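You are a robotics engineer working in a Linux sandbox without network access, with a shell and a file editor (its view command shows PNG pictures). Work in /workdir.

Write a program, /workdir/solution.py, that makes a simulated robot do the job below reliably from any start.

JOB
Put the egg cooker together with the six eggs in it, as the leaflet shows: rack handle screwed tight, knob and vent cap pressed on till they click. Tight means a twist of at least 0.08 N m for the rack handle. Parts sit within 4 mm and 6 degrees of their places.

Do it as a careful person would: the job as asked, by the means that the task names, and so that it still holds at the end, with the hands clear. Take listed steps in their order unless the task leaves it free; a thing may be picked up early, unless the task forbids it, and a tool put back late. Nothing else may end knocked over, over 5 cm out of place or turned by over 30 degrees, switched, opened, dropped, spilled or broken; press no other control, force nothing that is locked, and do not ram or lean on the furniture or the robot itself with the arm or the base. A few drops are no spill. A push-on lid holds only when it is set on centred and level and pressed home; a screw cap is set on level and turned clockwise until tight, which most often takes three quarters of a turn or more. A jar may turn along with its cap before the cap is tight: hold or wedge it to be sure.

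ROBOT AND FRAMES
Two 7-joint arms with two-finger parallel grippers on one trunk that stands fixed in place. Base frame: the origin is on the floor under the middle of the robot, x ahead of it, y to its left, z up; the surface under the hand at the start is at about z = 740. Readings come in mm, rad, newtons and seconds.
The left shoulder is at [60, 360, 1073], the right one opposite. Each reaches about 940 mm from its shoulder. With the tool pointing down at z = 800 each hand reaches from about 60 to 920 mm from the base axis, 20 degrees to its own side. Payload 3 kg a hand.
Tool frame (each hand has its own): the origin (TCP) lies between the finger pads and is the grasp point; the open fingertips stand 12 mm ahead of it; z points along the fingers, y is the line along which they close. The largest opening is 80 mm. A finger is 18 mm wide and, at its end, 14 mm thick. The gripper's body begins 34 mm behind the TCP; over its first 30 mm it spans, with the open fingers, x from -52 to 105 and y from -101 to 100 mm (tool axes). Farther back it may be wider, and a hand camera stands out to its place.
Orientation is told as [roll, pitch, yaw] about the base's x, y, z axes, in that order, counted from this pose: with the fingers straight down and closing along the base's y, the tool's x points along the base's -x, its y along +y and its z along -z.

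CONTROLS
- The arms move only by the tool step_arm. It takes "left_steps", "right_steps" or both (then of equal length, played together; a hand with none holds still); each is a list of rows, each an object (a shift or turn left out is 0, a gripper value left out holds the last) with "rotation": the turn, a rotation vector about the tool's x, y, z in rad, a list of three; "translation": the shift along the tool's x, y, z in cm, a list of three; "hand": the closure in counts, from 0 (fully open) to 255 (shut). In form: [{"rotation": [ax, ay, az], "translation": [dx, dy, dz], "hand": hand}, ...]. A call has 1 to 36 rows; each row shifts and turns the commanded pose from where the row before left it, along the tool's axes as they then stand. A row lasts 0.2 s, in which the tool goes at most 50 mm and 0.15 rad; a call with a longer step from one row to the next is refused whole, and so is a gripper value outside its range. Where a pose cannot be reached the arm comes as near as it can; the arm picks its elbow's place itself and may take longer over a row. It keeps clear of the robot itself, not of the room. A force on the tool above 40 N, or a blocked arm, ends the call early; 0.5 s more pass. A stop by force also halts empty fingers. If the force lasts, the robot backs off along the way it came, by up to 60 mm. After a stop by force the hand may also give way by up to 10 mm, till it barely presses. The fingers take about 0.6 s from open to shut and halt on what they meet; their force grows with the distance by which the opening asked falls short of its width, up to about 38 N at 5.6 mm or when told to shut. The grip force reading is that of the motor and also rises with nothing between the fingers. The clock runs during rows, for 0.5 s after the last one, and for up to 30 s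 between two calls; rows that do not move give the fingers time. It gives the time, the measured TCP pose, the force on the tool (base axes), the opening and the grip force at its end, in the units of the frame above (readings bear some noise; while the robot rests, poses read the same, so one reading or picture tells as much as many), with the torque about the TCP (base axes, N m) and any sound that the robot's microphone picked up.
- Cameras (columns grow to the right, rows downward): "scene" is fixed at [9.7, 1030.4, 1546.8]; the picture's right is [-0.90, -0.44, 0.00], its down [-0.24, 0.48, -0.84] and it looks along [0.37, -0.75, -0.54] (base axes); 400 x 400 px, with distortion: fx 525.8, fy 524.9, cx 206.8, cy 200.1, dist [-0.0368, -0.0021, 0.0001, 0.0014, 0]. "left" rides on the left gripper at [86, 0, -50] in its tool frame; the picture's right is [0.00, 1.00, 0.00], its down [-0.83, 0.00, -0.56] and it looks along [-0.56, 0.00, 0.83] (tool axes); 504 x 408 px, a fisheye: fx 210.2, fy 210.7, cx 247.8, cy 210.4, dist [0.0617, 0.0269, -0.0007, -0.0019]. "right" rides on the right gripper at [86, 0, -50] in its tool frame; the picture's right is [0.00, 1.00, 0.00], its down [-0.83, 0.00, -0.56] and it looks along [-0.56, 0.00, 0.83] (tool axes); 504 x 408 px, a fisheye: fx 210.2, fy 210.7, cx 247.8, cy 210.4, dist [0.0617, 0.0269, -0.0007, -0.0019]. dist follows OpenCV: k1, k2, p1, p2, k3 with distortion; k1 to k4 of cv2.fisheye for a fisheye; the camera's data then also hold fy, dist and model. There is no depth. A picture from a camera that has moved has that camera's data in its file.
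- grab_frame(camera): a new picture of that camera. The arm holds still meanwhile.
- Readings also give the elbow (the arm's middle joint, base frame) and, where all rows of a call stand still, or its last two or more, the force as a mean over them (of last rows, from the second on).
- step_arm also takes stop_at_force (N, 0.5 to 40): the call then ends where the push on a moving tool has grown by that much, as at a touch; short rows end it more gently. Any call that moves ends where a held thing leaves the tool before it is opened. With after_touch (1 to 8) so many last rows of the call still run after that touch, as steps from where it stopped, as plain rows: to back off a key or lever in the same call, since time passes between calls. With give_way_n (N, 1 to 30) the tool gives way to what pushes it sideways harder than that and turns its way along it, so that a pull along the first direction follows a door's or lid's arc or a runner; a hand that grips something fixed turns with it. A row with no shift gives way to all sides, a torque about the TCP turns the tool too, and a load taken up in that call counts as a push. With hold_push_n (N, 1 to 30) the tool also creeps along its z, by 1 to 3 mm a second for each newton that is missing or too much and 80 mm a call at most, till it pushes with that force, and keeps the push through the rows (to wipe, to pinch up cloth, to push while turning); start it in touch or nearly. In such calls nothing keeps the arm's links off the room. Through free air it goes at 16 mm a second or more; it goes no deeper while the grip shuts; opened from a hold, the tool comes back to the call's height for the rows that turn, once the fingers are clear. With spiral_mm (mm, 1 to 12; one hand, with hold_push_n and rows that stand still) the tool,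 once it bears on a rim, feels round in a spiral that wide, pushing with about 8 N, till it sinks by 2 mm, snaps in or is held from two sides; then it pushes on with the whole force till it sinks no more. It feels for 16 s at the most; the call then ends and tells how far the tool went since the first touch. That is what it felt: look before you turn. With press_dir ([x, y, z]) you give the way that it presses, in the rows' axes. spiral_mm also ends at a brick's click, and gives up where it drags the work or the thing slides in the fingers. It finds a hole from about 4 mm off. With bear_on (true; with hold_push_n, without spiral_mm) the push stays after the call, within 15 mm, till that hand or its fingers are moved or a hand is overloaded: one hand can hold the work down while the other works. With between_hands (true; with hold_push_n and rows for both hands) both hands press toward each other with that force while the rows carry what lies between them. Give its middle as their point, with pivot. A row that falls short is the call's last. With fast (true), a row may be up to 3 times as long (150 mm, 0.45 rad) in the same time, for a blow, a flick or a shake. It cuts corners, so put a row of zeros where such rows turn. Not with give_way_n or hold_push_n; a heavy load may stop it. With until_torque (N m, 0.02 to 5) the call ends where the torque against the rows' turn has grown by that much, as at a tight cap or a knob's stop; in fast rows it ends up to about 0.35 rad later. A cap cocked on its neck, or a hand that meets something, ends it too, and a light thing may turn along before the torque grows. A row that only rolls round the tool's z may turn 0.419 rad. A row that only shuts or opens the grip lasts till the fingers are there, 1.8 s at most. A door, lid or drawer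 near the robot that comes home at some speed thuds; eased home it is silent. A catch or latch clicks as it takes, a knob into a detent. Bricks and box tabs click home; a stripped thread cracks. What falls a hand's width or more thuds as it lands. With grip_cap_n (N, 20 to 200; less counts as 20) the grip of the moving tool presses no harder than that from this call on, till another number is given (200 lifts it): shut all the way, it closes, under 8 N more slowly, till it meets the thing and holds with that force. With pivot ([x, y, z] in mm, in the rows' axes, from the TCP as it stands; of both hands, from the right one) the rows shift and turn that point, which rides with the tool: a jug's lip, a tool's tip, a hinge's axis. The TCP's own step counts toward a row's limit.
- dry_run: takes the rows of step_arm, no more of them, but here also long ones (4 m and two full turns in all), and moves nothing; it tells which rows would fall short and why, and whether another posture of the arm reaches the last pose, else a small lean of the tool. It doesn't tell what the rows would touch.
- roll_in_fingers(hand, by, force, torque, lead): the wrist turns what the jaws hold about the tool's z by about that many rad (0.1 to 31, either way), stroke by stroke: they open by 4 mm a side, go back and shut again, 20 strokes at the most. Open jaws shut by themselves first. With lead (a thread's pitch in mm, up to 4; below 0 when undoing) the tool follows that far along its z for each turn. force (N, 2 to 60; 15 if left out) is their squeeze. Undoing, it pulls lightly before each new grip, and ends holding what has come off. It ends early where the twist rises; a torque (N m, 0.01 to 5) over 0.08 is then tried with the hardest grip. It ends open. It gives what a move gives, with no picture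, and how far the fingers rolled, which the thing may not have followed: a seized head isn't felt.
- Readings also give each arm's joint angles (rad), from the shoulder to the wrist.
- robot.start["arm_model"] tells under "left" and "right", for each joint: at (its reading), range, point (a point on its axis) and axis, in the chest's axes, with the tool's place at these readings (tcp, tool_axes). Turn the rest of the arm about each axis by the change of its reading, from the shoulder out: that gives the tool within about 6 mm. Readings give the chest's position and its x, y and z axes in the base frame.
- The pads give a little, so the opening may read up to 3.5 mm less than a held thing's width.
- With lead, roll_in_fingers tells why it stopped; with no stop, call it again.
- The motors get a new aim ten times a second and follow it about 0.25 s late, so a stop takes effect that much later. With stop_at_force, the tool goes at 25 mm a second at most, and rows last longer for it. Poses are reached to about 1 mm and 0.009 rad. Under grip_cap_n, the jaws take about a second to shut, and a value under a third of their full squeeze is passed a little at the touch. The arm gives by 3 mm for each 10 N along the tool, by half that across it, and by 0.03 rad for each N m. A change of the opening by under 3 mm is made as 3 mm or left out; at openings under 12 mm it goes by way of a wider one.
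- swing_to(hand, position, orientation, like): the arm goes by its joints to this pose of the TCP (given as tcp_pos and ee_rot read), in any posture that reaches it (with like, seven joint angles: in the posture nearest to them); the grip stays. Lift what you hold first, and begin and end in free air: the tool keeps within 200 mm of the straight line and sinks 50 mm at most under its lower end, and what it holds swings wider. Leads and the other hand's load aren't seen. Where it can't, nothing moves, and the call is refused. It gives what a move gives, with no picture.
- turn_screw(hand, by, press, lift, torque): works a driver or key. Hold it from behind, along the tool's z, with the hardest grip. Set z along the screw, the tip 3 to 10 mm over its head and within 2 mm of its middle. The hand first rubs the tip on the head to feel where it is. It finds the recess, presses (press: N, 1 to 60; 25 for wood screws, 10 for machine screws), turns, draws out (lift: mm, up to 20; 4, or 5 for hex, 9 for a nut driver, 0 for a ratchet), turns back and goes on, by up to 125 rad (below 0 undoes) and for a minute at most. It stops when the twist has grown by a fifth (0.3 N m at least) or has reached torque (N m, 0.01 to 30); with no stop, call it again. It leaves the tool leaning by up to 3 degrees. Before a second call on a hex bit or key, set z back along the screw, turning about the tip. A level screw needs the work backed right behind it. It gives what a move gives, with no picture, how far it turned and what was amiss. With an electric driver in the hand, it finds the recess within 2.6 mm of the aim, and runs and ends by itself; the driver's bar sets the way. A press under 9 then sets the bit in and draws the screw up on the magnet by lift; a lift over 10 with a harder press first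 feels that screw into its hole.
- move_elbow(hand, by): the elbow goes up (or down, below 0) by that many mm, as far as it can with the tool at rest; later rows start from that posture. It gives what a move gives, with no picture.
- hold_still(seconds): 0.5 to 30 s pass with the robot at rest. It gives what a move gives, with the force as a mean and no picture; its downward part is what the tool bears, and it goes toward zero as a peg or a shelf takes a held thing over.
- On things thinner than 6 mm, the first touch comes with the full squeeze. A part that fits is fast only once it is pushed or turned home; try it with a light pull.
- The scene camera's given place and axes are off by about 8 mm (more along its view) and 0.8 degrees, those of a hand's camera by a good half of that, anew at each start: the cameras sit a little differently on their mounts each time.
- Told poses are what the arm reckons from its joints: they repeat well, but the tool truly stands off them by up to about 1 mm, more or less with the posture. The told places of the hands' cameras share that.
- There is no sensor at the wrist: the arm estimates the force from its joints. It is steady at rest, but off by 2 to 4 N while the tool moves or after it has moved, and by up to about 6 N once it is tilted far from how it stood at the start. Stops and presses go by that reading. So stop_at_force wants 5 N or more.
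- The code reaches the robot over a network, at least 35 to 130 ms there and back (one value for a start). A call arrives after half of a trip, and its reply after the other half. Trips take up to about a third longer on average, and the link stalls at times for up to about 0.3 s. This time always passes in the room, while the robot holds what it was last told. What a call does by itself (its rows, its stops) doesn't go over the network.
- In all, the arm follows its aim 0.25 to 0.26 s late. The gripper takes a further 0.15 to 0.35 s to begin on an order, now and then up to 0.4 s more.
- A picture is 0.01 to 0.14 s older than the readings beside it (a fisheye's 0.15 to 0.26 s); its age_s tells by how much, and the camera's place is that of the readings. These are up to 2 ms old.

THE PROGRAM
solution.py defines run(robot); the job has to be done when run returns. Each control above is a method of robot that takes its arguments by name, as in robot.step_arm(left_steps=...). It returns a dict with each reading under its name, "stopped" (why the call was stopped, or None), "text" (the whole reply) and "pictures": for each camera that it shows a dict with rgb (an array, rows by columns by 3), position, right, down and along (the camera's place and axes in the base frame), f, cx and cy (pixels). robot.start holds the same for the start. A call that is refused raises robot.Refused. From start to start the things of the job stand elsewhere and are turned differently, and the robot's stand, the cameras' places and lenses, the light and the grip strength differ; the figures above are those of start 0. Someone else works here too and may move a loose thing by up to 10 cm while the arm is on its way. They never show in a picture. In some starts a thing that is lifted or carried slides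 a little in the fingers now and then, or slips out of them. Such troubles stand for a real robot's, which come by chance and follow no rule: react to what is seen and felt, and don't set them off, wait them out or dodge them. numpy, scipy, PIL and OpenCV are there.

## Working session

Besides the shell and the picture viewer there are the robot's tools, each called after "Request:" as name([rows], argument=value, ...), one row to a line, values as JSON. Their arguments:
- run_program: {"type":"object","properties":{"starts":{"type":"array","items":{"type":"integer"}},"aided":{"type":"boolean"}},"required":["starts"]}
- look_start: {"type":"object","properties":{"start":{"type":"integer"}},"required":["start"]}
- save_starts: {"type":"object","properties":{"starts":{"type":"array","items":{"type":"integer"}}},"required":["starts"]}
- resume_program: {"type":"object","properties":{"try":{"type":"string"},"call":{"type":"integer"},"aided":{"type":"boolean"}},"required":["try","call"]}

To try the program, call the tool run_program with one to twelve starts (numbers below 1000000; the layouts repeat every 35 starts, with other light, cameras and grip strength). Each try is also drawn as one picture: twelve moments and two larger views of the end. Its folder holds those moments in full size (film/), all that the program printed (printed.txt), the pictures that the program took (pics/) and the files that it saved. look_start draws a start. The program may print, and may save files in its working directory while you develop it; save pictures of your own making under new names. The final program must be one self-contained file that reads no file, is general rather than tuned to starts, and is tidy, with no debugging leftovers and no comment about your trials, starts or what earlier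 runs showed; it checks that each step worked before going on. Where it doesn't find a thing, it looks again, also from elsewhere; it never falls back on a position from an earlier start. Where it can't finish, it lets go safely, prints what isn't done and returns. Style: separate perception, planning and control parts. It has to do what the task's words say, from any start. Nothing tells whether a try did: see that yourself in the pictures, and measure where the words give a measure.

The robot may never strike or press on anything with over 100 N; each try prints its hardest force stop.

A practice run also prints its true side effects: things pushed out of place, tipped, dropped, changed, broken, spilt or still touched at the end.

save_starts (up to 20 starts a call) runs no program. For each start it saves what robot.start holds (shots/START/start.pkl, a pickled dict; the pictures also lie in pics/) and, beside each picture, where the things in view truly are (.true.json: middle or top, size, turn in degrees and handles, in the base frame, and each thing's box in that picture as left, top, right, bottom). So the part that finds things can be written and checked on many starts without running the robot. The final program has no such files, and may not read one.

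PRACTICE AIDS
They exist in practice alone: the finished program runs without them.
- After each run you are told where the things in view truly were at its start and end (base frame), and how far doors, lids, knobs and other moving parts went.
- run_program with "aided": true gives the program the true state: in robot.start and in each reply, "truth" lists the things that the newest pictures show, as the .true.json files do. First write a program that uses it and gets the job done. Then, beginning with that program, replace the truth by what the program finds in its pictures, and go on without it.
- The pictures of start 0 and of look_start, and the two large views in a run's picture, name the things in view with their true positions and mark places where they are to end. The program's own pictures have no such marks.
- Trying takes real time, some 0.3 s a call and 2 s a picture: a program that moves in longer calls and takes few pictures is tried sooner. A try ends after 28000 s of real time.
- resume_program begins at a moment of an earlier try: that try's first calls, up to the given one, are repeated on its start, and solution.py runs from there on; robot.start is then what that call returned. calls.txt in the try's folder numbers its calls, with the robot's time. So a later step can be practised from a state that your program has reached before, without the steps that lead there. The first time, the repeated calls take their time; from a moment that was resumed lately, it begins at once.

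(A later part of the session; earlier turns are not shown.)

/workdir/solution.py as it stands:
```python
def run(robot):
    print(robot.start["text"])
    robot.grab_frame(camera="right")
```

```bash
cd /workdir; cat src/g_ctl.py
```

```text
# =============================================================================
# Control
# =============================================================================

class Trouble(Exception):
    """A step went otherwise than planned; the job looks again and tries anew."""

    def __init__(self, message, place=None):
        super().__init__(message)
        self.place = place  # where to look, if not at the hand


class Shift(Trouble):
    """A part was seen a little off its known place; it is enough to plan anew."""


class DeadEnd(Trouble):
    """The part whose turn it is can't be found or can't be got at."""


class Arm:
    """Moves one arm and keeps its newest readings."""

    FULL_OPENING = 80.2

    def __init__(self, robot, side):
        self.robot, self.side = robot, side
        self.kinematics = Kinematics(side, robot.start)
        self.mount = Mount()
        self.reply = robot.start
        self.shortfalls = 0  # how often it has failed to get somewhere since a part was last moved
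        self.rest = Pose([400, 520 * self.kinematics.sign, TABLE + 340], FINGERS_DOWN)

    def _reading(self, name):
        return self.reply[f"{self.side}_{name}"]

    @property
    def pose(self):
        return Pose(self._reading("tcp_pos"),
                    Rotation.from_euler("xyz", self._reading("ee_rot")).as_matrix() @ FINGERS_DOWN)

    @property
    def opening(self):
        return self._reading("width")

    @property
    def joints(self):
        return np.array(self._reading("joint angles"))

    def call(self, control, **arguments):
        try:
            self.reply = getattr(self.robot, control)(**arguments)
        except self.robot.Refused as refusal:
            raise Trouble(f"the {self.side} arm refused a move: {refusal}") from refusal
        if "leant on" in self.reply["text"]:
            self.kinematics.barred.append(self.pose)
        return self.reply

    def play(self, rows, **options):
        """Runs rows of step_arm; tells why they were stopped, or None."""
        for first in range(0, len(rows), 36):
            stopped = self.call("step_arm", **{f"{self.side}_steps": rows[first:first + 36]}, **options)["stopped"]
            if stopped:
                return stopped
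        return None

    def rows(self, start, end, stride, arc=False):
        """Rows that lead from one pose to another, with at most stride mm in each."""
        count = self.kinematics.steps_between(start, end, stride, arc)
        poses = [start] + self.kinematics.between(start, end, np.arange(1, count + 1) / count, arc)
        steps = [a.inverse() @ b for a, b in zip(poses, poses[1:])]
        return [{"translation": (step.p / 10).tolist(), "rotation": turn_vector(step.R).tolist()} for step in steps]

    def miss(self, pose):
        return np.linalg.norm(self.pose.p - pose.p)

    def height_over(self, pose):
        return self.pose.p[2] - pose.p[2]

    def counts(self, opening):
        return int(np.clip(round(255 * (1 - opening / self.FULL_OPENING)), 0, 255))

    def move(self, pose, stride=20, **options):
        """Goes straight to the pose and comes to rest; tells why it was stopped, or None."""
        return self.play(self.rows(self.pose, pose, stride) + [{}], **options)

    def hop(self, way, end, stride, opening=None):
        """Goes up, along the way and down to the end; the fingers go to the opening as the way begins."""
        rise = self.rows(self.pose, way[0], 25) + [{}] if self.miss(way[0]) > 1 else []
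        across = [row for leg in zip(way, way[1:]) for row in self.rows(*leg, stride, arc=True)]
        if opening is not None:
            across[0]["hand"] = self.counts(opening)
        fall = [{}] + self.rows(way[-1], end, 25) if way[-1].p[2] - end.p[2] > 1 else []
        stopped = self.play(rise + across + fall + [{}])
        if not stopped and 2 < self.miss(end) < 15:
            stopped = self.move(end)
        if stopped or self.miss(end) > 5:
            self.shortfalls += 1
            raise Trouble(stopped or f"the {self.side} arm fell short")

    def feel_to(self, pose, stride, force):
        """Goes to the pose unless something is in the way; tells whether it got there."""
        for _ in range(3):
            before = self.pose
            if not self.move(pose, stride, stop_at_force=force):
                self.shortfalls += self.miss(pose) > 3
                return self.miss(pose) <= 3
            if self.miss(before) < 2:
                break
        return False

    def touch_down(self, pose):
        """Goes down slowly till it meets something, which it expects at the pose; tells how high over that it is."""
        for _ in range(2):
            self.move(pose.raised(-5), 1.5, stop_at_force=5)
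            if self.height_over(pose) < 2:
                break
        return self.height_over(pose)

    def press(self, force, spiral=None):
        """Pushes straight down, feeling round for a hole first if a spiral is given; tells whether it clicked."""
        options = {"spiral_mm": spiral} if spiral else {}
        self.play([{}] * 6, hold_push_n=force, press_dir=(self.pose.R.T @ -UP).tolist(), **options)
        return any(sound in str(self.reply.get("heard")) for sound in ("snap", "click"))

    def roll(self, angle, torque):
        """Screws what is between the fingers; tells how far they rolled and whether the torque was reached."""
        rolled = 0
        while rolled < abs(angle) - 1:
            reply = self.call("roll_in_fingers", hand=self.side, by=math.copysign(min(abs(angle) - rolled, 30), angle),
                              force=15, torque=torque, lead=math.copysign(1.0, angle))
            rolled += abs(reply["fingers rolled"])
            if reply["stopped"] or abs(reply["fingers rolled"]) < 1:
                break
        return rolled, "torque" in str(self.reply["stopped"])

    @property
    def twisted(self):
        """Whether the elbow has drifted far from where the planning takes it to be."""
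        return abs(self.joints[2]) > 1.0

    def swing_to_rest(self):
        """Swings the arm by its joints, from free air, to its place of rest with the elbow up."""
        self.call("swing_to", hand=self.side, position=self.rest.p.tolist(), orientation=[0, 0, 0],
                  like=self.kinematics.solve(self.rest).tolist())

    def set_opening(self, opening, **options):
        self.play([{"hand": self.counts(opening)}], **options)

    def look(self):
        picture = self.robot.grab_frame(camera=self.side)["pictures"][self.side]
        return View(picture, self.pose, self.opening, self.mount)
```

```bash
cd /workdir; sed -n 1,380p src/h_job.py
```

```text
# =============================================================================
# The job
# =============================================================================

# Where the left hand's camera surveys the table from: x, y, height, yaw and pitch in degrees.
SURVEY = [(360, 340, 340, 0, 15), (660, 340, 385, -70, 15), (630, 120, 385, -10, 8),
          (520, 230, 385, -150, 10), (360, 70, 340, 40, 15)]
TIGHT = 0.15  # N m, for the rack handle
MOST_LEAN = math.radians(4.2)  # of an egg in its hole


class Load:
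    """A part between the fingers."""

    def __init__(self, part, pick, hand, opening):
        self.part, self.grip, self.opening, self.origin = part, pick.grip, opening, part.pose
        self.in_hand = hand.inverse() @ part.pose
        self.in_hand.p[1] -= self.in_hand.to_world(UP * self.grip.heights[0])[1]


class Job:
    def __init__(self, robot):
        self.arms = [Arm(robot, "left"), Arm(robot, "right")]
        self.scene = Scene()
        self.seats = leaflet_steps()
        self.strategy = Strategy(self.scene, self.seats)
        self.load = None
        self.doubts = []
        self.straightened = []
        self.survey_shifts = itertools.cycle((0, 40, 20))

    def misgive(self, place, message, lost=None):
        """A picture that belies what is known is a trouble, unless a look after the same doubt has borne that out."""
        if not any(said == message and np.linalg.norm(place - where) < 6 for said, where in self.doubts):
            self.doubts.append((message, place))
            if lost:
                self.forget(lost)
            raise Trouble(message)

    def forget(self, part):
        """Takes it that the part has to be found anew."""
        self.scene.parts.remove(part)
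        for seat in self.seats:
            if seat.part is part:
                seat.part, seat.done = None, False

    # -- getting about

    def travel(self, pose, opening=None):
        """Takes the working hand, with what it holds, over everything to the pose."""
        arm, load = self.arm, self.load
        hand = np.concatenate([hand_skin(arm.opening), hand_skin(opening or arm.opening), WRIST_SKIN])
        terrain = Terrain(self.scene.others(load and load.part))
        if load:
            skin = load.in_hand.to_world(load.part.shape.skin)
            arm.hop(LowRoute(arm.kinematics, arm.pose, pose, hand, skin, terrain, self.scene.table).poses(), pose, 30)
        else:
            arm.hop(high_route(arm.kinematics, arm.pose, pose, hand, terrain), pose, 48, opening)

    def use(self, arm):
        """Makes the arm the working one; the other gets out of the way."""
        for other in sorted(self.arms, key=lambda other: other is arm):
            self.arm = other
            if other.twisted or other is not arm and other.miss(other.rest) > 20:
                self.travel(other.rest)
                if other.twisted:
                    other.swing_to_rest()

    # -- finding things

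    def overview(self):
        """Pictures of the whole table, from both hands; each time from places a little apart from the last."""
        views, shift = [], next(self.survey_shifts)
        for arm in self.arms:
            self.use(arm)
            sign = arm.kinematics.sign
            for x, y, height, yaw, pitch in SURVEY:
                place = (x - shift, sign * (y + shift), TABLE + height)
                self.travel(camera_at(place, math.radians(sign * yaw), math.radians(pitch)), 80)
                views.append(arm.look())
        return views

    def look_at(self, place, plan, preferred=None):
        """Pictures of a place from the poses that a plan gives for an arm, taken by the handier arm."""
        def merit(arm):
            effort = abs(np.linalg.norm((place - arm.kinematics.shoulder)[:2]) - 450)
            return 1000 * len(poses[arm]) + 500 * (arm is preferred) + 100 * (arm is self.arm) - effort

        poses, views = {arm: plan(arm.kinematics) for arm in self.arms}, []
        self.use(max(self.arms, key=merit))
        for pose in poses[self.arm]:
            self.travel(pose, 80)
            views.append(self.arm.look())
        return views

    def look_closer(self, place, height=270, arm=None):
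        terrain = Terrain(self.scene.parts)
        return self.look_at(place, lambda kinematics: lookouts(kinematics, terrain, place, height), arm)

    def examine(self, guess):
        """Looks at a part from all round; gives the best supported way in which it may lie, as (support, part)."""
        others = self.scene.others(guess)
        terrain = Terrain(others)
        unseen = [max(shape.height, 2 * shape.radius) for shape in self.scene.missing() if not shape.decks]
        lowest = TABLE + Terrain.CLUTTER_HEIGHT + max(unseen, default=0) + 5
        views = self.look_at(guess.middle, lambda kinematics: close_ups(kinematics, terrain, guess, lowest))
        score, part = identify(views, guess, others)
        log('EXAMINED', guess.shape.name, round(score, 2), guess.middle.round(), part.middle.round(1), round(np.degrees(part.pose.tilt)), (views, guess, others))  #DEV
        return score, part

    def survey(self):
        """Finds all parts, and learns the cameras' mounts and where the table is free; gives the pictures."""
        scene, views = self.scene, []
        for _ in range(2):
            views += self.overview()
            scene.calibrate(views)
            if scene.parts:
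                scene.add_leaflet(views)
                hints = scene.complete(views, SURE)
                views += [view for hint in hints for view in self.look_closer(hint)]
                if hints:
                    scene.complete(views, LIKELY)
            if not scene.missing():
                break
        if not scene.of(BASE):
            raise Trouble("the cooker's base is nowhere to be seen")
        scene.refine(views)
        self.chart(views)
        self.seats[0].part, self.seats[0].done = scene.of(BASE)[0], True
        return views

    def chart(self, views):
        """Maps the table top and the low things on it."""
        scene = self.scene
        cells = np.dstack(np.mgrid[:Terrain.SIZE[0]:2, :Terrain.SIZE[1]:2]) * Terrain.CELL + Terrain.CORNER
        scene.table, scene.clutter = (np.kron(mask, np.ones((2, 2), bool))
                                      for mask in map_table(views, scene.parts, cells))
        scene.felt = np.zeros_like(scene.clutter)

    def eggs_out_of_tray(self):
        return [egg for egg in self.scene.of(EGG) if self.scene.clutter.ravel()[Terrain.cell_of(egg.skin)].mean() < 0.8]

    def check_egg(self, egg, survey):
        """Finds out whether an egg stands or lies, and which way; the survey's pictures hardly show that."""
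        survey += self.look_closer(egg.middle)
        score, found = self.examine(egg)
        if score > EGG.plain and max(egg.pose.tilt, found.pose.tilt) > 0.5:
            egg.pose = found.pose
            self.chart(survey)

    def adopt(self, part):
        """Notes a part that has been found again; it may have come to sit in its seat."""
        part.strayed = True
        self.scene.parts.append(part)
        for seat in self.seats:
            if seat.shape is part.shape and not seat.part and seat.on.part and not seat.fastens:
                if seat.holds(part) and part.pose.tilt < min(MOST_LEAN, 2.5 / part.shape.radius):
                    seat.part, seat.done, part.on = part, True, seat.on.part

    def find_missing(self, views, place, doubtful):
        """Examines the places where the pictures suggest missing parts; finds that aren't plain go to doubtful."""
        scene = self.scene
        for shape in scene.missing():
            for guess in scene.guesses(views, shape, place)[:scene.lacks(shape) + 2]:
                examined = [part for _, part in doubtful if part.shape is shape]
                if scene.lacks(shape) and not guess.overlaps(scene.parts + examined):
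                    score, part = self.examine(guess)
                    if score > shape.plain:
                        self.adopt(part)
                    else:
                        doubtful.append((score, part))
            if shape.decks and scene.lacks(shape):
                return  # the hand mustn't go low while a large part is unaccounted for

    def look_again(self, place, everywhere):
        """Brings the scene up to date round a place, and farther off if something is missing then."""
        self.arm.move(self.arm.pose.raised(max(0, TABLE + 280 - self.arm.pose.p[2])))
        if self.arm.shortfalls:
            self.arm.swing_to_rest()
        doubtful = []
        for look in (lambda: self.look_closer(place), self.overview):
            views = look()
            self.scene.review(views)
            self.find_missing(views, place, doubtful)
            if not self.scene.missing() and not everywhere:
                break
        for score, part in best_finds(doubtful, self.scene.parts):
            if self.scene.lacks(part.shape) and score > 0.7 * part.shape.plain:
                self.adopt(part)

    def look_over_cooker(self, height, arm=None):
        top = self.scene.stack()[-1]
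        views = self.look_closer(top.middle, top.middle[2] - TABLE + height, arm)
        self.scene.follow_cooker(views)
        return views

    def sits_right(self, views, seat):
        """Measures a part in its seat; tells whether it sits right, or None if it is hidden."""
        self.scene.move(seat.part, seat.shape.alike_near(seat.goal, seat.part.pose))
        seen = self.scene.locate(views, seat.part, doubt(2, 0.05), 6)
        toppled = seen and seat.shape is EGG and self.scene.lies_otherwise(views, seat.part)
        return seen and seat.holds(seat.part) and not toppled

    def inspect(self, seats, arm=None):
        """Looks at the parts in these seats; any that two looks don't find sitting right has to be set in anew."""
        for height in (210, 170):
            views = self.look_over_cooker(height, arm)
            seats = [seat for seat in seats if self.sits_right(views, seat) is False]
            if not seats:
                return
        for seat in seats:
            self.forget(seat.part)
        raise Trouble(f"the {seats[0].shape.name} doesn't sit right")

    def inspect_loose(self, arm=None):
        """Inspects all that only lies in its seat, and that nothing covers yet."""
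        top = self.scene.stack()[-1]
        self.inspect([seat for seat in self.seats if seat.part and not seat.fastens and not seat.shape.decks
                      and seat.part.on in (top, self.seats[0].part)], arm)

    # -- taking

    def reach_for(self, part, pick):
        """Brings the open fingers round the part, with a last look just before they get there."""
        arm = self.arm
        rise = part.skin[:, 2].max() - pick.hand.to_world(hand_skin(pick.grip.wide))[:, 2].min()
        self.travel(pick.hand.raised(rise + 10), pick.grip.wide)
        if not self.scene.locate([arm.look()], part, sliding(part.shape, 3, 0.3)):
            self.misgive(part.middle, f"the {part.shape.name} isn't where it was", lost=part)
        hand = part.shape.alike_near(part.pose, pick.part_pose) @ pick.grasp
        if np.linalg.norm(hand.p - pick.hand.p) > max(pick.clearance, 4) or hand.angle_to(pick.hand) > 0.3:
            raise Shift(f"the {part.shape.name} has shifted")
        arm.move(hand.raised(rise + 6), 10)
        if not arm.feel_to(hand, 5, 8):
            self.scene.felt |= Terrain.low_cells(arm.pose.to_world(hand_skin(arm.opening)))
            self.scene.clutter |= self.scene.felt
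            arm.move(arm.pose.raised(30))
            raise Trouble(f"the hand didn't get round the {part.shape.name}")

    def take(self, part, pick):
        arm, grip = self.arm, pick.grip
        self.reach_for(part, pick)
        arm.set_opening(0, grip_cap_n=grip.force)
        if abs(arm.opening - grip.width + 1) > 3.5:
            self.open_and_rise(max(grip.wide, arm.opening + 8))
            raise Trouble(f"the fingers missed the {part.shape.name}")
        self.load, part.strayed = Load(part, pick, arm.pose, arm.opening), False
        self.lift()

    def past_handle(self, hand):
        """The sideways shift with which a held egg gets past the head of the rack handle."""
        for handle in self.scene.of(HANDLE):
            away = (hand.p - handle.middle) * (1, 1, 0)
            if self.load.part.shape is EGG and handle.on and np.linalg.norm(away) < 80:
                return 10 * unit(away)
        return np.zeros(3)

    def lift(self):
        pose = self.arm.pose
        self.check_hold(self.arm.move(pose.raised(15).shifted(self.past_handle(pose)), 5))

    def check_hold(self, in_doubt=False):
        """Makes sure that the part is still between the fingers; they shut again if it may have slid."""
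        arm, load = self.arm, self.load
        if in_doubt or arm.opening < load.opening - 3:
            arm.set_opening(0)
            load.opening = arm.opening
        if arm.opening < 8:
            self.load = None
            self.forget(load.part)
            raise Trouble(f"the {load.part.shape.name} slipped out of the fingers")

    def draw_out(self, move):
        """Draws a part that the fingers can't get round along the table; it has to be found anew then."""
        arm = self.arm
        self.travel(move.pick.hand.raised(10), 0)
        arm.touch_down(move.pick.hand)
        arm.move(arm.pose.raised(-1.5))
        arm.move(arm.pose.shifted(move.place.hand.p - move.pick.hand.p), 3, stop_at_force=12)
        arm.move(arm.pose.raised(30))
        self.forget(move.part)
        raise DeadEnd(f"the {move.part.shape.name} can't be taken where it lies")

    # -- setting down

    def carry(self, pose):
        """Takes the held part to the hand's pose, and sees how it lies in the fingers then; gives the picture."""
        arm, load = self.arm, self.load
        if np.linalg.norm((pose.p - arm.pose.p)[:2]) < 12 and pose.angle_to(arm.pose) < 0.35:
            self.check_hold(arm.move(pose, 10))
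        else:
            self.travel(pose)
            self.check_hold()
        view = arm.look()
        load.part.pose = view.hand @ load.in_hand
        self.scene.locate_held(view, load.part)
        load.in_hand = view.hand.inverse() @ load.part.pose
        return view

    def locate_carrier(self, view, seat, reach):
        """Measures the part that a seat is on, starting from its proper height, so that errors don't add up."""
        part = seat.on.part
        self.scene.move(part, part.pose.raised(seat.on.level - part.pose.p[2]))
        return self.scene.locate([view], part, sliding(part.shape, 1.5, 0.5), reach)

    def aim(self, place, seat=None):
        """Holds the part just over the place, looks, and tells the hand's pose that sets it down there."""
        arm, load, part = self.arm, self.load, self.load.part
        entry = seat.entry if seat else 0
        for _ in range(2):
            view = self.carry(place.hand.raised(entry + 18).shifted(self.past_handle(place.hand)))
            if seat and self.locate_carrier(view, seat, 5) is False:
                self.misgive(seat.goal.p, f"the {seat.on.shape.name} isn't where it was")
            goal = seat.target if seat else place.part_pose
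            planned = part.shape.alike_near(goal, place.part_pose) @ place.grasp
            hand = part.shape.alike_near(goal, part.pose) @ load.in_hand.inverse()
            if np.linalg.norm(hand.p - planned.p) < max(4, place.clearance - 2) and hand.angle_to(planned) < 0.1:
                break
            planner = Planner(part, self.scene.others(part), self.scene.clutter)
            _, place = planner.best(arm.kinematics, planner.places(load.in_hand.inverse(), load.grip, goal), hand)
            log('  replanned', place and place.clearance)  #DEV
            if place is None:
                raise Trouble(f"the {part.shape.name} can't be set down as it lies in the fingers")
            hand = place.hand
        self.check_hold(arm.move(hand.raised(entry + 6), 10))
        return hand

    def open_and_rise(self, opening):
        self.arm.set_opening(min(opening, 80))
        self.arm.move(self.arm.pose.raised(20), 5)
        self.arm.move(self.arm.pose.raised(25))

    def let_go(self):
        """Opens the fingers, rises and gives a picture from there."""
        load, self.load = self.load, None
        load.part.pose = self.arm.pose @ load.in_hand
        self.open_and_rise(load.grip.loose)
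        return self.arm.look()

    def set_aside(self, place):
        """Sets the held part down out of the cooker."""
        part = self.load.part
        self.arm.touch_down(self.aim(place))
        self.check_hold()
        view = self.let_go()
        part.pose = part.shape.settled(part.pose, min(part.floor, Part(part.shape, place.part_pose).floor))
        if part.shape is EGG or self.scene.locate([view], part, sliding(part.shape, 3, 0.3)) is False:
            score, found = self.examine(part)
            if score < 0.8 * part.shape.plain:
                self.forget(part)
                raise Trouble(f"the {part.shape.name} didn't stay where it was set down")
            part.pose = found.pose

    def thread(self, seat, place):
        """Brings the held handle onto its stud; it isn't lifted again, as it may have caught in the thread."""
        arm = self.arm
        hand = self.aim(place, seat)
        first = arm.touch_down(hand)
        for spiral in (4, 7):
            if arm.height_over(hand) > max(first - 3.5, seat.entry / 2):
                arm.press(8, spiral)
        log('  threaded', round(first, 1), (arm.pose.p - hand.p).round(1))  #DEV
        self.check_hold()
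        return False

    def insert(self, seat, place):
        """Brings the held part into its seat; tells whether it clicked."""
        arm = self.arm
        for attempt in range(3):
            hand = self.aim(place, seat)
            height, clicked = arm.touch_down(hand), False
            log('  touch', round(height, 1))  #DEV
            if seat.press or attempt and height > seat.entry / 2:
                on_rim = height > 3.5  # a part that is in already would drag its carrier round with a spiral
                clicked = arm.press(seat.press or 8, spiral=3 + attempt if on_rim else None)
                log('  pressed', clicked, (arm.pose.p - hand.p).round(1))  #DEV
            self.check_hold()
```

Request:
resume_program(try="035_start63", call=235)

```text
start 63: the program ran to its end; ended at 578 s after 1 calls; force stops 1, the hardest at 48 N; side effects: ec egg2 broken; picture: runs/037_start63/film.png
truly, at the start (base frame, mm): egg cooker base middle [572.0, 3.0, 768.0], turned -89.0 degrees; egg rack middle [577.0, 240.0, 765.0], turned -77.0 degrees; fresh egg middle [515.0, -229.0, 772.0], turned -94.0 degrees; fresh egg middle [726.0, -180.0, 768.0], turned 144.0 degrees; fresh egg middle [511.0, -291.0, 772.0], turned -94.0 degrees; fresh egg middle [583.0, -296.0, 772.0], turned -94.0 degrees; fresh egg middle [507.0, -353.0, 772.0], turned -94.0 degrees; fresh egg middle [639.0, -375.0, 768.0], turned -7.0 degrees; upper tier middle [793.0, 251.0, 799.0], turned -104.0 degrees; poaching cup middle [731.0, 87.0, 756.0], turned -92.0 degrees; poaching cup middle [755.0, -15.0, 756.0], turned -105.0 degrees; poaching cup middle [766.0, -103.0, 756.0], turned -90.0 degrees; poaching cup middle [855.0, -87.0, 756.0], turned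 17.0 degrees; cooker lid middle [788.0, -320.0, 778.0], turned 175.0 degrees; water beaker middle [566.0, -148.0, 773.0], turned -122.0 degrees; rack handle middle [494.0, -145.0, 762.0], turned -69.0 degrees
truly, at the end (base frame, mm): egg cooker base middle [572.0, 3.0, 768.0], turned -89.0 degrees; egg rack middle [603.0, 3.0, 805.0], turned -88.0 degrees; fresh egg middle [636.0, 64.0, 813.0], turned -24.0 degrees; fresh egg middle [568.0, 2.0, 813.0], turned 125.0 degrees; fresh egg middle [5696.0, -20301.0, -60000.0], turned -64.0 degrees; fresh egg middle [640.0, -56.0, 813.0], turned -15.0 degrees; fresh egg middle [570.0, -58.0, 813.0], turned -74.0 degrees; fresh egg middle [638.0, 4.0, 813.0], turned -15.0 degrees; upper tier middle [775.0, 269.0, 799.0], turned -14.0 degrees; poaching cup middle [731.0, 87.0, 756.0], turned -92.0 degrees; poaching cup middle [755.0, -15.0, 756.0], turned -105.0 degrees; poaching cup middle [766.0, -103.0, 756.0], turned -90.0 degrees; poaching cup middle [855.0, -87.0, 756.0], turned 17.0 degrees; cooker lid middle [788.0, -320.0, 778.0], turned 175.0 degrees; water beaker middle [492.0, -40.0, 787.0], turned -99.0 degrees; rack handle middle [603.0, 3.0, 843.0], turned -66.0 degrees
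time_s: 578.2
left_tcp_pos: [398.2, 519.9, 1079.0]
left_ee_rot: [-0.001, 0.0, 0.003]
left_ft_force: [-1.4, 0.6, 0.0]
left_moment: [-0.11, -0.01, 0.29]
left_width: 38.5
left_gripper_force: 0.0
left_joint angles: [-0.356, -0.548, -0.079, 2.585, -0.045, 1.103, -0.4]
left_elbow: [-31.0, 333.0, 1386.1]
right_tcp_pos: [515.1, -288.1, 809.0]
right_ee_rot: [-0.002, -0.002, 0.206]
right_ft_force: [1.8, 0.4, 2.2]
right_moment: [0.03, 0.18, 0.01]
right_width: 0.0
right_gripper_force: 22.4
right_joint angles: [-0.258, 0.316, 0.36, 2.51, -0.326, 0.351, 0.187]
right_elbow: [233.9, -376.1, 1349.0]
right joints allow a turn about the tool's z of: [2.967, -4.363]
chest position: [-0.2, 0.3, 1073.1]
chest axes: [[1.0, 0.0001, 0.0002], [-0.0001, 1.0, -0.0001], [-0.0002, 0.0001, 1.0]]
heard: crash
stops so far: 1, the hardest at 48 N
stopped in row 11 (right hand): the force on the tool passed its limit at 48 N (the readings are from after the stop); the commanded pose is now the measured one
```

```bash
cd /workdir; sed -n 380,560p src/h_job.py
```

```text
            self.check_hold()
            if clicked or arm.height_over(hand) < seat.entry / 2:
                return clicked or seat.press > 0 and arm.press(30)
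            self.lift()
        raise Trouble(f"the {seat.shape.name} doesn't go into its seat")

    def fill(self, seat, place):
        part = self.load.part
        clicked = (self.thread if seat.shape is HANDLE else self.insert)(seat, place)
        view = self.let_go()
        seen = self.scene.locate([view], part, doubt(1.5, 0.04), 0)
        log('SEATED', seat.shape.name, seen, seat.goal.to_local(part.middle).round(1) - part.shape.middle, round(np.degrees((seat.goal.inverse() @ part.pose).tilt), 1), 'q3', self.arm.joints[2])  #DEV
        seat.part, part.on = part, seat.on.part
        if seat.shape is EGG and seen and self.leans(seat, view):
            seat.part = part.on = None
            return
        if not clicked and not (seen and seat.holds(part)):
            self.inspect([seat], self.arm)
        seat.done = clicked or not seat.fastens

    def leans(self, seat, view):
        """Measures an egg in its hole from two sides; tells whether it leans so that it is best set in anew."""
        arm, egg, rack = self.arm, seat.part, seat.on.part
        terrain = Terrain(self.scene.parts)
        sides = (view.hand.turned(about_z(angle), egg.middle) for angle in (-1.5, 1.5))
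        sides = (pose.raised(max(0, terrain.lack(pose.to_world(hand_skin(80)), 9))) for pose in sides)
        sides = [pose for pose in sides if arm.kinematics.reach(pose) is not None]
        views = [view]
        if sides:
            self.travel(max(sides, key=lambda pose: np.linalg.norm(pose.to_world(CAMERA) - rack.middle)), 80)
            views.append(arm.look())
        lean = np.zeros(3)
        for view in views:
            self.locate_carrier(view, seat, 0)
            lean += self.scene.lean_across(view, egg, seat.goal)
        log('LEAN', round(np.degrees(np.linalg.norm(lean)), 1))  #DEV
        if np.linalg.norm(lean) < MOST_LEAN or self.straightened.count(egg) >= 3:
            return False
        self.straightened.append(egg)
        egg.pose = seat.goal.turned(turn(lean), seat.goal.to_world(EGG.middle - UP * EGG_ROCKS))
        planner = Planner(egg, self.scene.others(egg), None)
        return planner.transfer(dict.fromkeys(self.arms, 0), seat.goal) is not None

    # -- making fast

    def over_axis(self, part, height):
        """The hand's pose with the fingers straight down on the part's axis, and the wrist in mid range."""
        return Pose(part.pose.to_world(UP * height), hand_turn(self.arm.kinematics.middle_yaw(part.pose.p)))

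    def push_home(self, seat):
        """Presses a part that hasn't clicked yet from above, with shut fingers."""
        arm, part = self.arm, seat.part
        hand = self.over_axis(part, part.shape.height + 12)
        self.travel(hand.raised(10), 1)
        arm.touch_down(hand)
        clicked = arm.press(30)
        sunk = arm.height_over(self.over_axis(Part(seat.shape, seat.goal), part.shape.height + 12)) < 1.5
        arm.move(arm.pose.raised(30))
        if not clicked and not sunk:
            raise Trouble(f"the {part.shape.name} doesn't click home")

    def screw(self, seat):
        """Turns the handle till it is tight; one that binds at once is eased and turned on anew."""
        arm, part = self.arm, seat.part
        self.scene.move(part, Pose([*part.pose.p[:2], seat.goal.p[2] + 3]))
        self.reach_for(part, Stop(self.over_axis(part, 37), part.pose, GRIPS[HANDLE], 6))
        rolled, tight = arm.roll(50, TIGHT)
        log('  roll', rolled, tight, arm.pose.p, arm.reply.get('heard'))  #DEV
        if tight and rolled < 8:
            arm.roll(-rolled - 2, 2 * TIGHT)
            rolled, tight = arm.roll(50, TIGHT)
        self.open_and_rise(GRIPS[HANDLE].wide)
        if not tight:
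            self.forget(part)
            raise Trouble("the rack handle doesn't get tight")
        views = [arm.look()]
        self.scene.follow_cooker(views)
        if not self.sits_right(views, seat):
            self.misgive(seat.goal.p, "the rack handle doesn't look screwed home")

    # -- the order of work

    def step(self):
        """Does the next thing that is to be done."""
        for seat in self.seats:
            if seat.part and not seat.done:
                (self.screw if seat.shape is HANDLE else self.push_home)(seat)
                seat.done = True
                return
        move = self.strategy.next_move({arm: (arm is self.arm) - 5.0 * arm.shortfalls for arm in self.arms})
        if move is None:
            place = self.seats[0].part.middle
            for part in self.scene.loose():
                if part.strayed:
                    self.forget(part)
                    place = part.middle
            raise DeadEnd(f"there is no way to go on with the {self.undone()[0]}", place)
        log('plan', move.part.shape.name, 'seat' if move.seat else 'SHIFT', move.arm.side, round(move.merit, 1), [(s.clearance, s.hand.p.round(), round(np.degrees(np.arccos(np.clip(-s.hand.axis[2],-1,1)))), round(np.degrees(move.arm.kinematics.split(s.hand)[1]))) for s in (move.pick, move.place)])  #DEV
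        if move.seat and move.seat.shape.decks:
            self.inspect_loose(move.arm)
        self.use(move.arm)
        if move.pick.grip is None:
            self.draw_out(move)
        self.take(move.part, move.pick)
        if move.seat:
            self.fill(move.seat, move.place)
        else:
            self.set_aside(move.place)
        for arm in self.arms:
            arm.shortfalls = 0

    def undone(self):
        return [seat.shape.name for seat in self.seats if not seat.done]

    def put_back(self):
        """Frees the hand: what it still holds goes back to where it came from, or failing that straight down."""
        arm, load = self.arm, self.load
        if not load:
            return
        self.check_hold(in_doubt=True)
        origin, load.origin = load.origin, None
        if origin:
            self.set_aside(Stop(origin @ load.in_hand.inverse(), origin, load.grip, 0))
        else:
            arm.feel_to(arm.pose.raised(TABLE - arm.pose.p[2]), 2, 5)
            self.let_go()
            self.forget(load.part)

    def work(self):
        """Goes through the steps; after a trouble it frees the hand, looks again and goes on."""
        survey = self.survey()
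        unchecked = self.eggs_out_of_tray()
        fewest, setbacks = len(self.seats), []  # the kinds of the troubles since the work last got further
        unsure = self.seats[0].part.middle if self.scene.missing() else None
        while True:
            try:
                if unsure is not None:
                    self.put_back()
                    self.look_again(unsure, everywhere=len(setbacks) % 4 == 0)
                    unsure = None
                while unchecked:
                    self.check_egg(unchecked.pop(), survey)
                while self.undone():
                    self.step()
                self.inspect_loose()
                return
            except Trouble as trouble:
                log('TROUBLE', trouble)  #DEV
                if len(self.undone()) < fewest:
                    fewest, setbacks = len(self.undone()), []
                setbacks.append(type(trouble))
                if len(setbacks) > 16 or setbacks.count(DeadEnd) > 5:
                    raise
                if unsure is None and not (isinstance(trouble, Shift) and setbacks.count(Shift) % 2):
                    unsure = self.arm.pose.p if trouble.place is None else trouble.place
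                if not isinstance(trouble, Shift):
                    self.strategy.shifted.clear()

    def withdraw(self):
        """Sets down what is still held and takes both hands out of the way."""
        for action in (self.put_back, self.put_back, lambda: self.use(None)):
            try:
                action()
            except Trouble as trouble:
                print(f"While withdrawing: {trouble}.")


def run(robot):
    job = Job(robot)
    try:
        job.work()
    except Trouble as trouble:
        print(f"Stopped: {trouble}. Not in place: {', '.join(dict.fromkeys(job.undone()))}.")
    finally:
        job.withdraw()
```

Request:
resume_program(try="035_start63", call=234)

```text
start 63: the program ran to its end; ended at 575 s after 1 calls; force stops 0; side effects: ec egg2 is still touched; picture: runs/038_start63/film.png
truly, at the start (base frame, mm): egg cooker base middle [572.0, 3.0, 768.0], turned -89.0 degrees; egg rack middle [577.0, 240.0, 765.0], turned -77.0 degrees; fresh egg middle [515.0, -229.0, 772.0], turned -94.0 degrees; fresh egg middle [726.0, -180.0, 768.0], turned 144.0 degrees; fresh egg middle [511.0, -291.0, 772.0], turned -94.0 degrees; fresh egg middle [583.0, -296.0, 772.0], turned -94.0 degrees; fresh egg middle [507.0, -353.0, 772.0], turned -94.0 degrees; fresh egg middle [639.0, -375.0, 768.0], turned -7.0 degrees; upper tier middle [793.0, 251.0, 799.0], turned -104.0 degrees; poaching cup middle [731.0, 87.0, 756.0], turned -92.0 degrees; poaching cup middle [755.0, -15.0, 756.0], turned -105.0 degrees; poaching cup middle [766.0, -103.0, 756.0], turned -90.0 degrees; poaching cup middle [855.0, -87.0, 756.0], turned 17.0 degrees; cooker lid middle [788.0, -320.0, 778.0], turned 175.0 degrees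; water beaker middle [566.0, -148.0, 773.0], turned -122.0 degrees; rack handle middle [494.0, -145.0, 762.0], turned -69.0 degrees
truly, at the end (base frame, mm): egg cooker base middle [572.0, 3.0, 768.0], turned -89.0 degrees; egg rack middle [603.0, 3.0, 805.0], turned -88.0 degrees; fresh egg middle [636.0, 64.0, 813.0], turned -24.0 degrees; fresh egg middle [568.0, 2.0, 813.0], turned 125.0 degrees; fresh egg middle [504.0, -191.0, 770.0], turned -61.0 degrees; fresh egg middle [640.0, -56.0, 813.0], turned -15.0 degrees; fresh egg middle [570.0, -58.0, 813.0], turned -74.0 degrees; fresh egg middle [638.0, 4.0, 813.0], turned -15.0 degrees; upper tier middle [775.0, 269.0, 799.0], turned -14.0 degrees; poaching cup middle [731.0, 87.0, 756.0], turned -92.0 degrees; poaching cup middle [755.0, -15.0, 756.0], turned -105.0 degrees; poaching cup middle [766.0, -103.0, 756.0], turned -90.0 degrees; poaching cup middle [855.0, -87.0, 756.0], turned 17.0 degrees; cooker lid middle [788.0, -320.0, 778.0], turned 175.0 degrees; water beaker middle [492.0, -40.0, 787.0], turned -99.0 degrees; rack handle middle [603.0, 3.0, 843.0], turned -66.0 degrees
time_s: 575.3
left_tcp_pos: [398.1, 519.9, 1079.1]
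left_ee_rot: [-0.001, -0.002, 0.003]
left_ft_force: [-0.2, -1.6, 0.9]
left_mean force: [-0.19, -1.57, 0.91]
left_moment: [0.14, -0.06, 0.01]
left_width: 38.5
left_gripper_force: 0.1
left_joint angles: [-0.354, -0.548, -0.08, 2.585, -0.045, 1.103, -0.4]
left_elbow: [-31.0, 333.1, 1386.1]
right_tcp_pos: [513.3, -183.2, 807.9]
right_ee_rot: [0.002, 0.002, 0.358]
right_ft_force: [0.8, 3.2, 10.3]
right_mean force: [-0.59, 0.86, 8.06]
right_moment: [-0.11, -0.03, -0.01]
right_width: 8.8
right_gripper_force: 3.8
right_joint angles: [-0.099, 0.38, 0.415, 2.417, -0.384, 0.403, 0.288]
right_elbow: [250.1, -345.0, 1338.9]
right joints allow a turn about the tool's z of: [2.793, -4.363]
chest position: [-0.4, 0.3, 1073.1]
chest axes: [[1.0, 0.0, 0.0003], [0.0, 1.0, -0.0001], [-0.0003, 0.0001, 1.0]]
```

```bash
cd /workdir; cp /tmp/solution_035.py solution.py; cat dev/dbg.py | head -70; grep -l "left the tool" runs/0*/log.txt | wc -l; grep -h -B1 -A3 "left the tool" runs/03[04]_*/log.txt runs/029_*/log.txt | cut -c1-220 | head -90
```

```text
import pickle as _pk, time as _tm
class Spy:
    """Logs each call and keeps each picture."""
    def __init__(s,robot):
        s._r=robot; s.start=robot.start; s.Refused=robot.Refused; s.f=open('log.txt','w'); s.n=0; s.shots=[]; s.last=dict(robot.start); s.tag=''
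    def log(s,*a): print(*a,file=s.f,flush=True)
    def __getattr__(s,name):
        def f(**k):
            s.n+=1
            try: r=getattr(s._r,name)(**k)
            except Exception as e:
                s.log('#%d'%s.n,name,'EXC',e); raise
            if name=='grab_frame':
                c=k['camera']; p=dict(r['pictures'][c]); p.update(cam=c,tag=s.tag,call=s.n,truth=r.get('truth'),t=s.last['time_s'])
                if c!='scene': p.update(tcp=s.last[c+'_tcp_pos'],ee=s.last[c+'_ee_rot'],width=s.last[c+'_width'],joints=s.last[c+'_joint angles'])
                s.shots.append(p); s.log('#%d'%s.n,'shot',len(s.shots)-1,c,s.tag)
            elif name=='dry_run': s.log('#%d'%s.n,'dry',r['text'])
            else:
                s.last=r; h=k.get('hand') or ('left' if 'left_steps' in k else 'right' if 'right_steps' in k else getattr(s,'h','left')); s.h=h
                o={a:b for a,b in k.items() if not a.endswith('_steps') and a!='hand'}
                ex=[(a,b) for a,b in r.items() if a not in ('text','truth','pictures','stopped','time_s','arm_model') and not a.startswith(('left_','right_','chest')) and 'joints allow' not in a and not a.startswith('stopped in')]
                s.log('#%d'%s.n,name[:4],h[0],len(k.get(h+'_steps',[])),o or '','t%.1f'%r['time_s'],r[h+'_tcp_pos'],[round(float(np.degrees(a)),1) for a in r[h+'_ee_rot']],'F',r[h+'_ft_force'],'w',r[h+'_width'],'g',r[h+'_gripper_force'],(r['stopped'] or '').replace('; the commanded pose now lies on the row\'s line, as far along as the tool got','').replace('the force on the tool changed by as much as was asked','touch'),ex or '')
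            return r
        return f
    def save(s): _pk.dump(s.shots,open('shots.pkl','wb'))

_SPY=None; _LOCS=[]
_vi=View.__init__
def _vinit(s,*a):
    _vi(s,*a); s.idx=len(_SPY.shots)-1
View.__init__=_vinit
_loc=Scene.locate
def _locate(s,views,part,*a,**k):
    _LOCS.append(dict(views=[(v.idx,v.mount.error.copy(),v.mount.table_tint.copy()) for v in views],parts=[(p.shape.name,p.pose.p,p.pose.R) for p in s.parts],i=s.parts.index(part),a=a,k=k))
    return _loc(s,views,part,*a,**k)
Scene.locate=_locate
_EXAM=[]
def log(*a):
    if a[0]=='EXAMINED':
        vs,g,o=a[-1]; a=a[:-1]
        _EXAM.append(dict(views=[(v.idx,v.mount.error.copy(),v.mount.table_tint.copy()) for v in vs],parts=[(p.shape.name,p.pose.p,p.pose.R) for p in [g]+o],i=0,out=a))
    if _SPY: _SPY.log('>',*a)
_run=run
def run(robot):
    global _SPY
    np.set_printoptions(precision=2,suppress=True,linewidth=200,legacy='1.25')
    _SPY=Spy(robot)
    try: _run(_SPY)
    except Exception:
        import traceback; _SPY.log(traceback.format_exc()); print(traceback.format_exc()[-300:])
    finally: _SPY.save(); _pk.dump(_LOCS,open('locs.pkl','wb')); _pk.dump(_EXAM,open('exam.pkl','wb'))
27
#43 step r 4  t105.8 [432.5, -111.0, 815.8] [0.1, 0.0, 29.7] F [-0.8, -0.3, 0.2] w 33.2 g 18.5  
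#44 step r 15  t107.3 [416.6, -128.5, 830.3] [-0.2, 0.2, 29.7] F [-0.6, 2.0, 0.3] w 16.0 g 0.0 stopped in row 4 (right hand): the held thing left the tool; the commanded pose is now the measured one 
> TROUBLE stopped in row 4 (right hand): the held thing left the tool; the commanded pose is now the measured one
#45 step r 1  t108.1 [416.5, -128.3, 830.3] [-0.1, 0.1, 29.8] F [-0.6, 1.2, 0.4] w 0.0 g 11.0  
> TROUBLE the water beaker slipped out of the fingers
#46 step r 11  t111.0 [416.8, -127.7, 1020.5] [-0.1, 0.1, 29.7] F [-0.9, -0.7, 0.0] w 0.0 g 10.6  
--
#115 step l 1 {'grip_cap_n': 200} t278.7 [392.4, -102.2, 763.6] [-10.0, 1.2, -135.0] F [0.7, -0.4, -0.3] w 26.4 g 30.5  
#116 step l 4  t280.2 [392.5, -102.7, 779.7] [-9.9, 1.2, -134.9] F [0.4, 1.1, 1.4] w 0.0 g 24.1 stopped in row 4 (left hand): the held thing left the tool; the commanded pose is now the measured one 
#117 step l 1  t281.0 [392.5, -102.7, 779.8] [-10.0, 1.2, -135.0] F [0.3, 0.6, -1.3] w 0.0 g 24.3  
> TROUBLE the rack handle slipped out of the fingers
#118 step l 14  t284.5 [392.7, -102.0, 1020.1] [-10.0, 1.1, -135.0] F [0.0, 0.4, -2.1] w 0.0 g 23.6  
--
#365 step r 4  t886.6 [631.8, -398.5, 817.1] [-0.2, -0.3, 2.6] F [-0.6, -0.9, -2.0] w 23.8 g 31.5  
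#366 step r 35  t888.7 [628.3, -319.2, 833.3] [-0.2, -0.3, 2.6] F [-1.0, 1.3, 1.4] w 0.0 g 24.1 stopped in row 7 (right hand): the held thing left the tool; the commanded pose is now the measured one 
> TROUBLE stopped in row 7 (right hand): the held thing left the tool; the commanded pose is now the measured one
#367 step r 1  t889.5 [628.2, -319.1, 833.2] [-0.2, -0.3, 2.6] F [-0.5, 1.4, 0.6] w 0.0 g 23.7  
> TROUBLE the lid slipped out of the fingers
#368 step r 11  t892.3 [628.2, -319.5, 1020.2] [-0.2, -0.3, 2.6] F [-2.1, -0.4, -0.7] w 0.0 g 24.1  
--
#305 step r 4  t676.4 [714.9, -374.8, 817.3] [0.0, 0.1, 0.5] F [1.7, 1.6, 0.8] w 23.8 g 25.3  
#306 step r 27  t678.9 [753.1, -277.0, 833.4] [0.0, 0.1, 0.5] F [0.1, -1.5, 1.0] w 0.0 g 18.7 stopped in row 8 (right hand): the held thing left the tool; the commanded pose is now the measured one 
> TROUBLE stopped in row 8 (right hand): the held thing left the tool; the commanded pose is now the measured one
#307 step r 1  t679.7 [753.0, -277.2, 833.3] [0.0, 0.0, 0.5] F [0.2, -2.1, 1.1] w 0.0 g 18.0  
> TROUBLE the lid slipped out of the fingers
#308 step r 11  t682.5 [753.2, -277.3, 1020.6] [0.0, 0.0, 0.5] F [-1.2, 0.5, -0.7] w 0.0 g 18.8  
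--
#211 step r 4  t582.9 [579.0, -414.4, 792.3] [-0.1, 0.1, -2.2] F [-1.7, -0.4, 1.4] w 41.0 g 18.5  
#212 step r 19  t584.3 [578.9, -400.3, 803.8] [0.2, 0.0, -2.0] F [-1.7, -1.4, 5.3] w 26.1 g 2.6 stopped in row 4 (right hand): the held thing left the tool; the commanded pose is now the measured one 
> TROUBLE stopped in row 4 (right hand): the held thing left the tool; the commanded pose is now the measured one
#213 step r 1  t585.2 [581.2, -400.4, 808.3] [0.0, -0.2, -2.3] F [-1.8, 1.6, 16.3] w 5.9 g 5.9  
> TROUBLE the egg slipped out of the fingers
#214 step r 12  t588.1 [580.8, -402.2, 1013.8] [-0.1, 0.3, -2.3] F [-0.5, 0.6, 1.3] w 0.0 g 4.8  
--
#301 step r 4  t753.0 [523.3, -334.9, 790.4] [-0.1, -9.6, 3.0] F [-3.6, -0.2, 0.6] w 40.6 g 17.4  
#302 step r 23  t756.0 [539.1, -157.6, 829.4] [0.0, -9.0, -22.6] F [-1.8, 0.0, 1.2] w 12.9 g 0.0 stopped in row 12 (right hand): the held thing left the tool; the commanded pose is now the measured one 
> TROUBLE stopped in row 12 (right hand): the held thing left the tool; the commanded pose is now the measured one
#303 step r 1  t756.7 [539.0, -157.6, 829.8] [0.0, -9.0, -22.8] F [-3.0, -0.8, 1.5] w 0.0 g 14.0  
> TROUBLE the egg slipped out of the fingers
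#304 step r 11  t759.5 [539.2, -157.9, 1019.8] [0.0, -9.0, -22.8] F [-1.8, 0.7, 1.3] w 0.0 g 13.9  
--
#499 step r 4  t1197.2 [882.0, -274.7, 792.3] [-0.2, -9.8, 3.1] F [0.0, 1.2, 1.8] w 55.0 g 18.7  
#500 step r 32  t1199.2 [869.2, -235.8, 806.9] [-0.7, -9.5, 4.8] F [-3.0, -1.0, 1.5] w 15.2 g 0.1 stopped in row 5 (right hand): the held thing left the tool; the commanded pose is now the measured one 
> TROUBLE stopped in row 5 (right hand): the held thing left the tool; the commanded pose is now the measured one
#501 step r 1  t1200.0 [869.1, -235.7, 806.8] [-0.7, -9.4, 4.8] F [-3.0, -0.8, 1.6] w 0.0 g 3.8  
> TROUBLE the poaching cup slipped out of the fingers
#502 step r 12  t1203.0 [869.0, -235.8, 1019.9] [-0.7, -9.5, 4.8] F [-1.8, 0.0, 1.0] w 0.0 g 3.9  
```

```bash
cd /workdir; grep -n "GRIPS" -A32 src/f_plan.py | sed -n 1,75p | cut -c1-170; grep -n "class Grip" -A22 src/*.py | cut -c1-170
```

```text
85:GRIPS = {
86-    KNOB: Grip((9, 12, 6), (3, 6, 8), 29),
87-    BEAKER: Grip((56, 60), (0, 5), 34, force=20),
88-    RACK: Grip((31,), (3, 6), 15.6),
89-    HANDLE: Grip((37,), (0, 3, 6, 8), 27.4),
90-    EGG: Grip((27,), (0, 3, 6), 42.6, force=20),
91-    TIER: Grip((106,), (0, 4), 15.6),
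92-    CUP: Grip((25, 28, 19), (4, 7, 9), 56, force=20),
93-    LID: Grip((61,), (2, 5), 23.6),
94-    CAP: Grip((7, 9.5, 12, 4), (5, 8), 23.4),
95-}
96-# Grips that only serve to fetch a part out of an awkward place.
97-BY_ENDS = (80, 85, 90, 95, 100)
98:SPARE_GRIPS = {
99-    KNOB: [Grip((9,), (3, 6), 18, slants=BY_ENDS)],
100-    BEAKER: [Grip((33,), (6, 10), 66, 20, BY_ENDS)],
101-    HANDLE: [Grip((22,), (3, 6), 44.5, slants=BY_ENDS), Grip((12,), (0, 4), 15),
102-             Grip((37,), (3, 6, 8), 29, slants=(20, 40))],
103-    EGG: [Grip((28,), (0, 4), 56, 20, BY_ENDS), Grip((28,), (3,), 54, 20, (60, 70)),
104-          Grip((28,), (3,), 46.5, 20, (30,))],
105-    CUP: [Grip((16,), (17, 21), 32, 20, BY_ENDS)],
106-    CAP: [Grip((7.3,), (3, 6), 14.7, slants=BY_ENDS)],
107-}
108-
109-
110-class Stop:
111-    """A pose of the hand at a part, and what speaks for it."""
112-
113-    def __init__(self, hand, part_pose, grip, clearance, bonus=0):
114-        self.hand, self.part_pose, self.clearance = hand, part_pose, clearance
115-        self.grip = grip  # none where the fingertips only bear on the part
116-        lean = math.acos(np.clip(-hand.axis[2], -1, 1))
117-        self.merit = 10 * (1 - math.exp(-clearance / 4)) - 3 * lean - 6 * abs(hand.R[2, 1]) + bonus
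118-
119-    @property
120-    def grasp(self):
121-        """The hand's pose in the part's frame."""
122-        return self.part_pose.inverse() @ self.hand
123-
124-
125-class Move:
126-    """A plan for taking a part and setting it down."""
127-
128-    def __init__(self, part, arm, pick, place, merit):
129-        self.part, self.arm, self.pick, self.place, self.merit = part, arm, pick, place, merit
130-        self.clearance = min(pick.clearance, place.clearance)
--
203:        for grip in [GRIPS[shape], *(SPARE_GRIPS.get(shape, ()) if spare else ())]:
204-            if grip not in self._picks:
205-                self._picks[grip] = [self.stops(grasps, itertools.repeat(self.part.pose), grip, True, firmness)
206-                                     for firmness, grasps in grip.families(shape)]
207-            yield from filter(None, self._picks[grip])
208-
209-    def places(self, grasp, grip, goal):
210-        """Stops that set the part down at the goal, turned in any way that leaves it looking the same."""
211-        turns = np.arange(0, 2 * math.pi - 1e-6, self.part.shape.symmetry or math.pi / 18)
212-        return self.stops(itertools.repeat(grasp), [goal @ Pose(R=about_z(a)) for a in turns], grip, taking=False)
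213-
214-    def transfer(self, arms, goal, spare=False):
215-        """The best move that takes the part to the goal, or None."""
216-        options = []
217-        for picks in self.picks(spare):
218-            places = self.places(picks[0].grasp, picks[0].grip, goal)
219-            if places:
220-                options.append((max(s.merit for s in picks) + max(s.merit for s in places), picks, places))
221-        best = None
222-        for bound, picks, places in sorted(options, key=lambda option: -option[0]):
223-            for arm, bonus in arms.items():
224-                if best is None or bound + bonus > best.merit:
225-                    first, pick = self.best(arm.kinematics, picks)
226-                    second, place = self.best(arm.kinematics, places, pick.hand) if pick else (first, None)
227-                    if place and (best is None or bonus + first + second > best.merit):
228-                        best = Move(self.part, arm, pick, place, bonus + first + second)
229-        return best
230-
src/f_plan.py:63:class Grip:
src/f_plan.py-64-    """How a shape is taken: at one of the heights on its axis, with the fingers closing across that or aslant."""
src/f_plan.py-65-
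src/f_plan.py-66-    def __init__(self, heights, depths, width, force=200, slants=(0,)):
src/f_plan.py-67-        self.heights, self.width, self.force = heights, width, force
src/f_plan.py-68-        self.depths = depths  # how far ahead of the tool's centre the pads may meet it
src/f_plan.py-69-        self.slants = slants  # in degrees; at 90 it is taken by its two ends
src/f_plan.py-70-        self.wide = width + 11  # the opening for taking it
src/f_plan.py-71-        self.loose = self.wide if slants[0] else width + 6  # and for letting it go
src/f_plan.py-72-
src/f_plan.py-73-    def families(self, shape):
src/f_plan.py-74-        """Poses of the hand in the part's frame, with their firmness, in groups that are alike for the part."""
src/f_plan.py-75-        slants = sorted({side * slant for side in (-1, 1) for slant in self.slants})
src/f_plan.py-76-        leans = (0,) if self.slants is BY_ENDS else range(-20, 21, 10) if shape.symmetry else range(-150, 151, 10)
src/f_plan.py-77-        yaws = np.radians(np.arange(0, 360, 10))
src/f_plan.py-78-        for slant, lean, height, depth in itertools.product(slants, leans, self.heights, self.depths):
src/f_plan.py-79-            R = Rotation.from_euler("yx", (lean, slant), degrees=True).as_matrix() @ FINGERS_DOWN
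src/f_plan.py-80-            firmness = -0.15 * (depth + abs(height - self.heights[0])) - 4 * (slant != 0)
src/f_plan.py-81-            for family in yaws[::3, None] if shape.symmetry else [yaws]:
src/f_plan.py-82-                yield firmness, [Pose(UP * height, about_z(yaw) @ R) @ Pose(-UP * depth) for yaw in family]
src/f_plan.py-83-
src/f_plan.py-84-
src/f_plan.py-85-GRIPS = {
```

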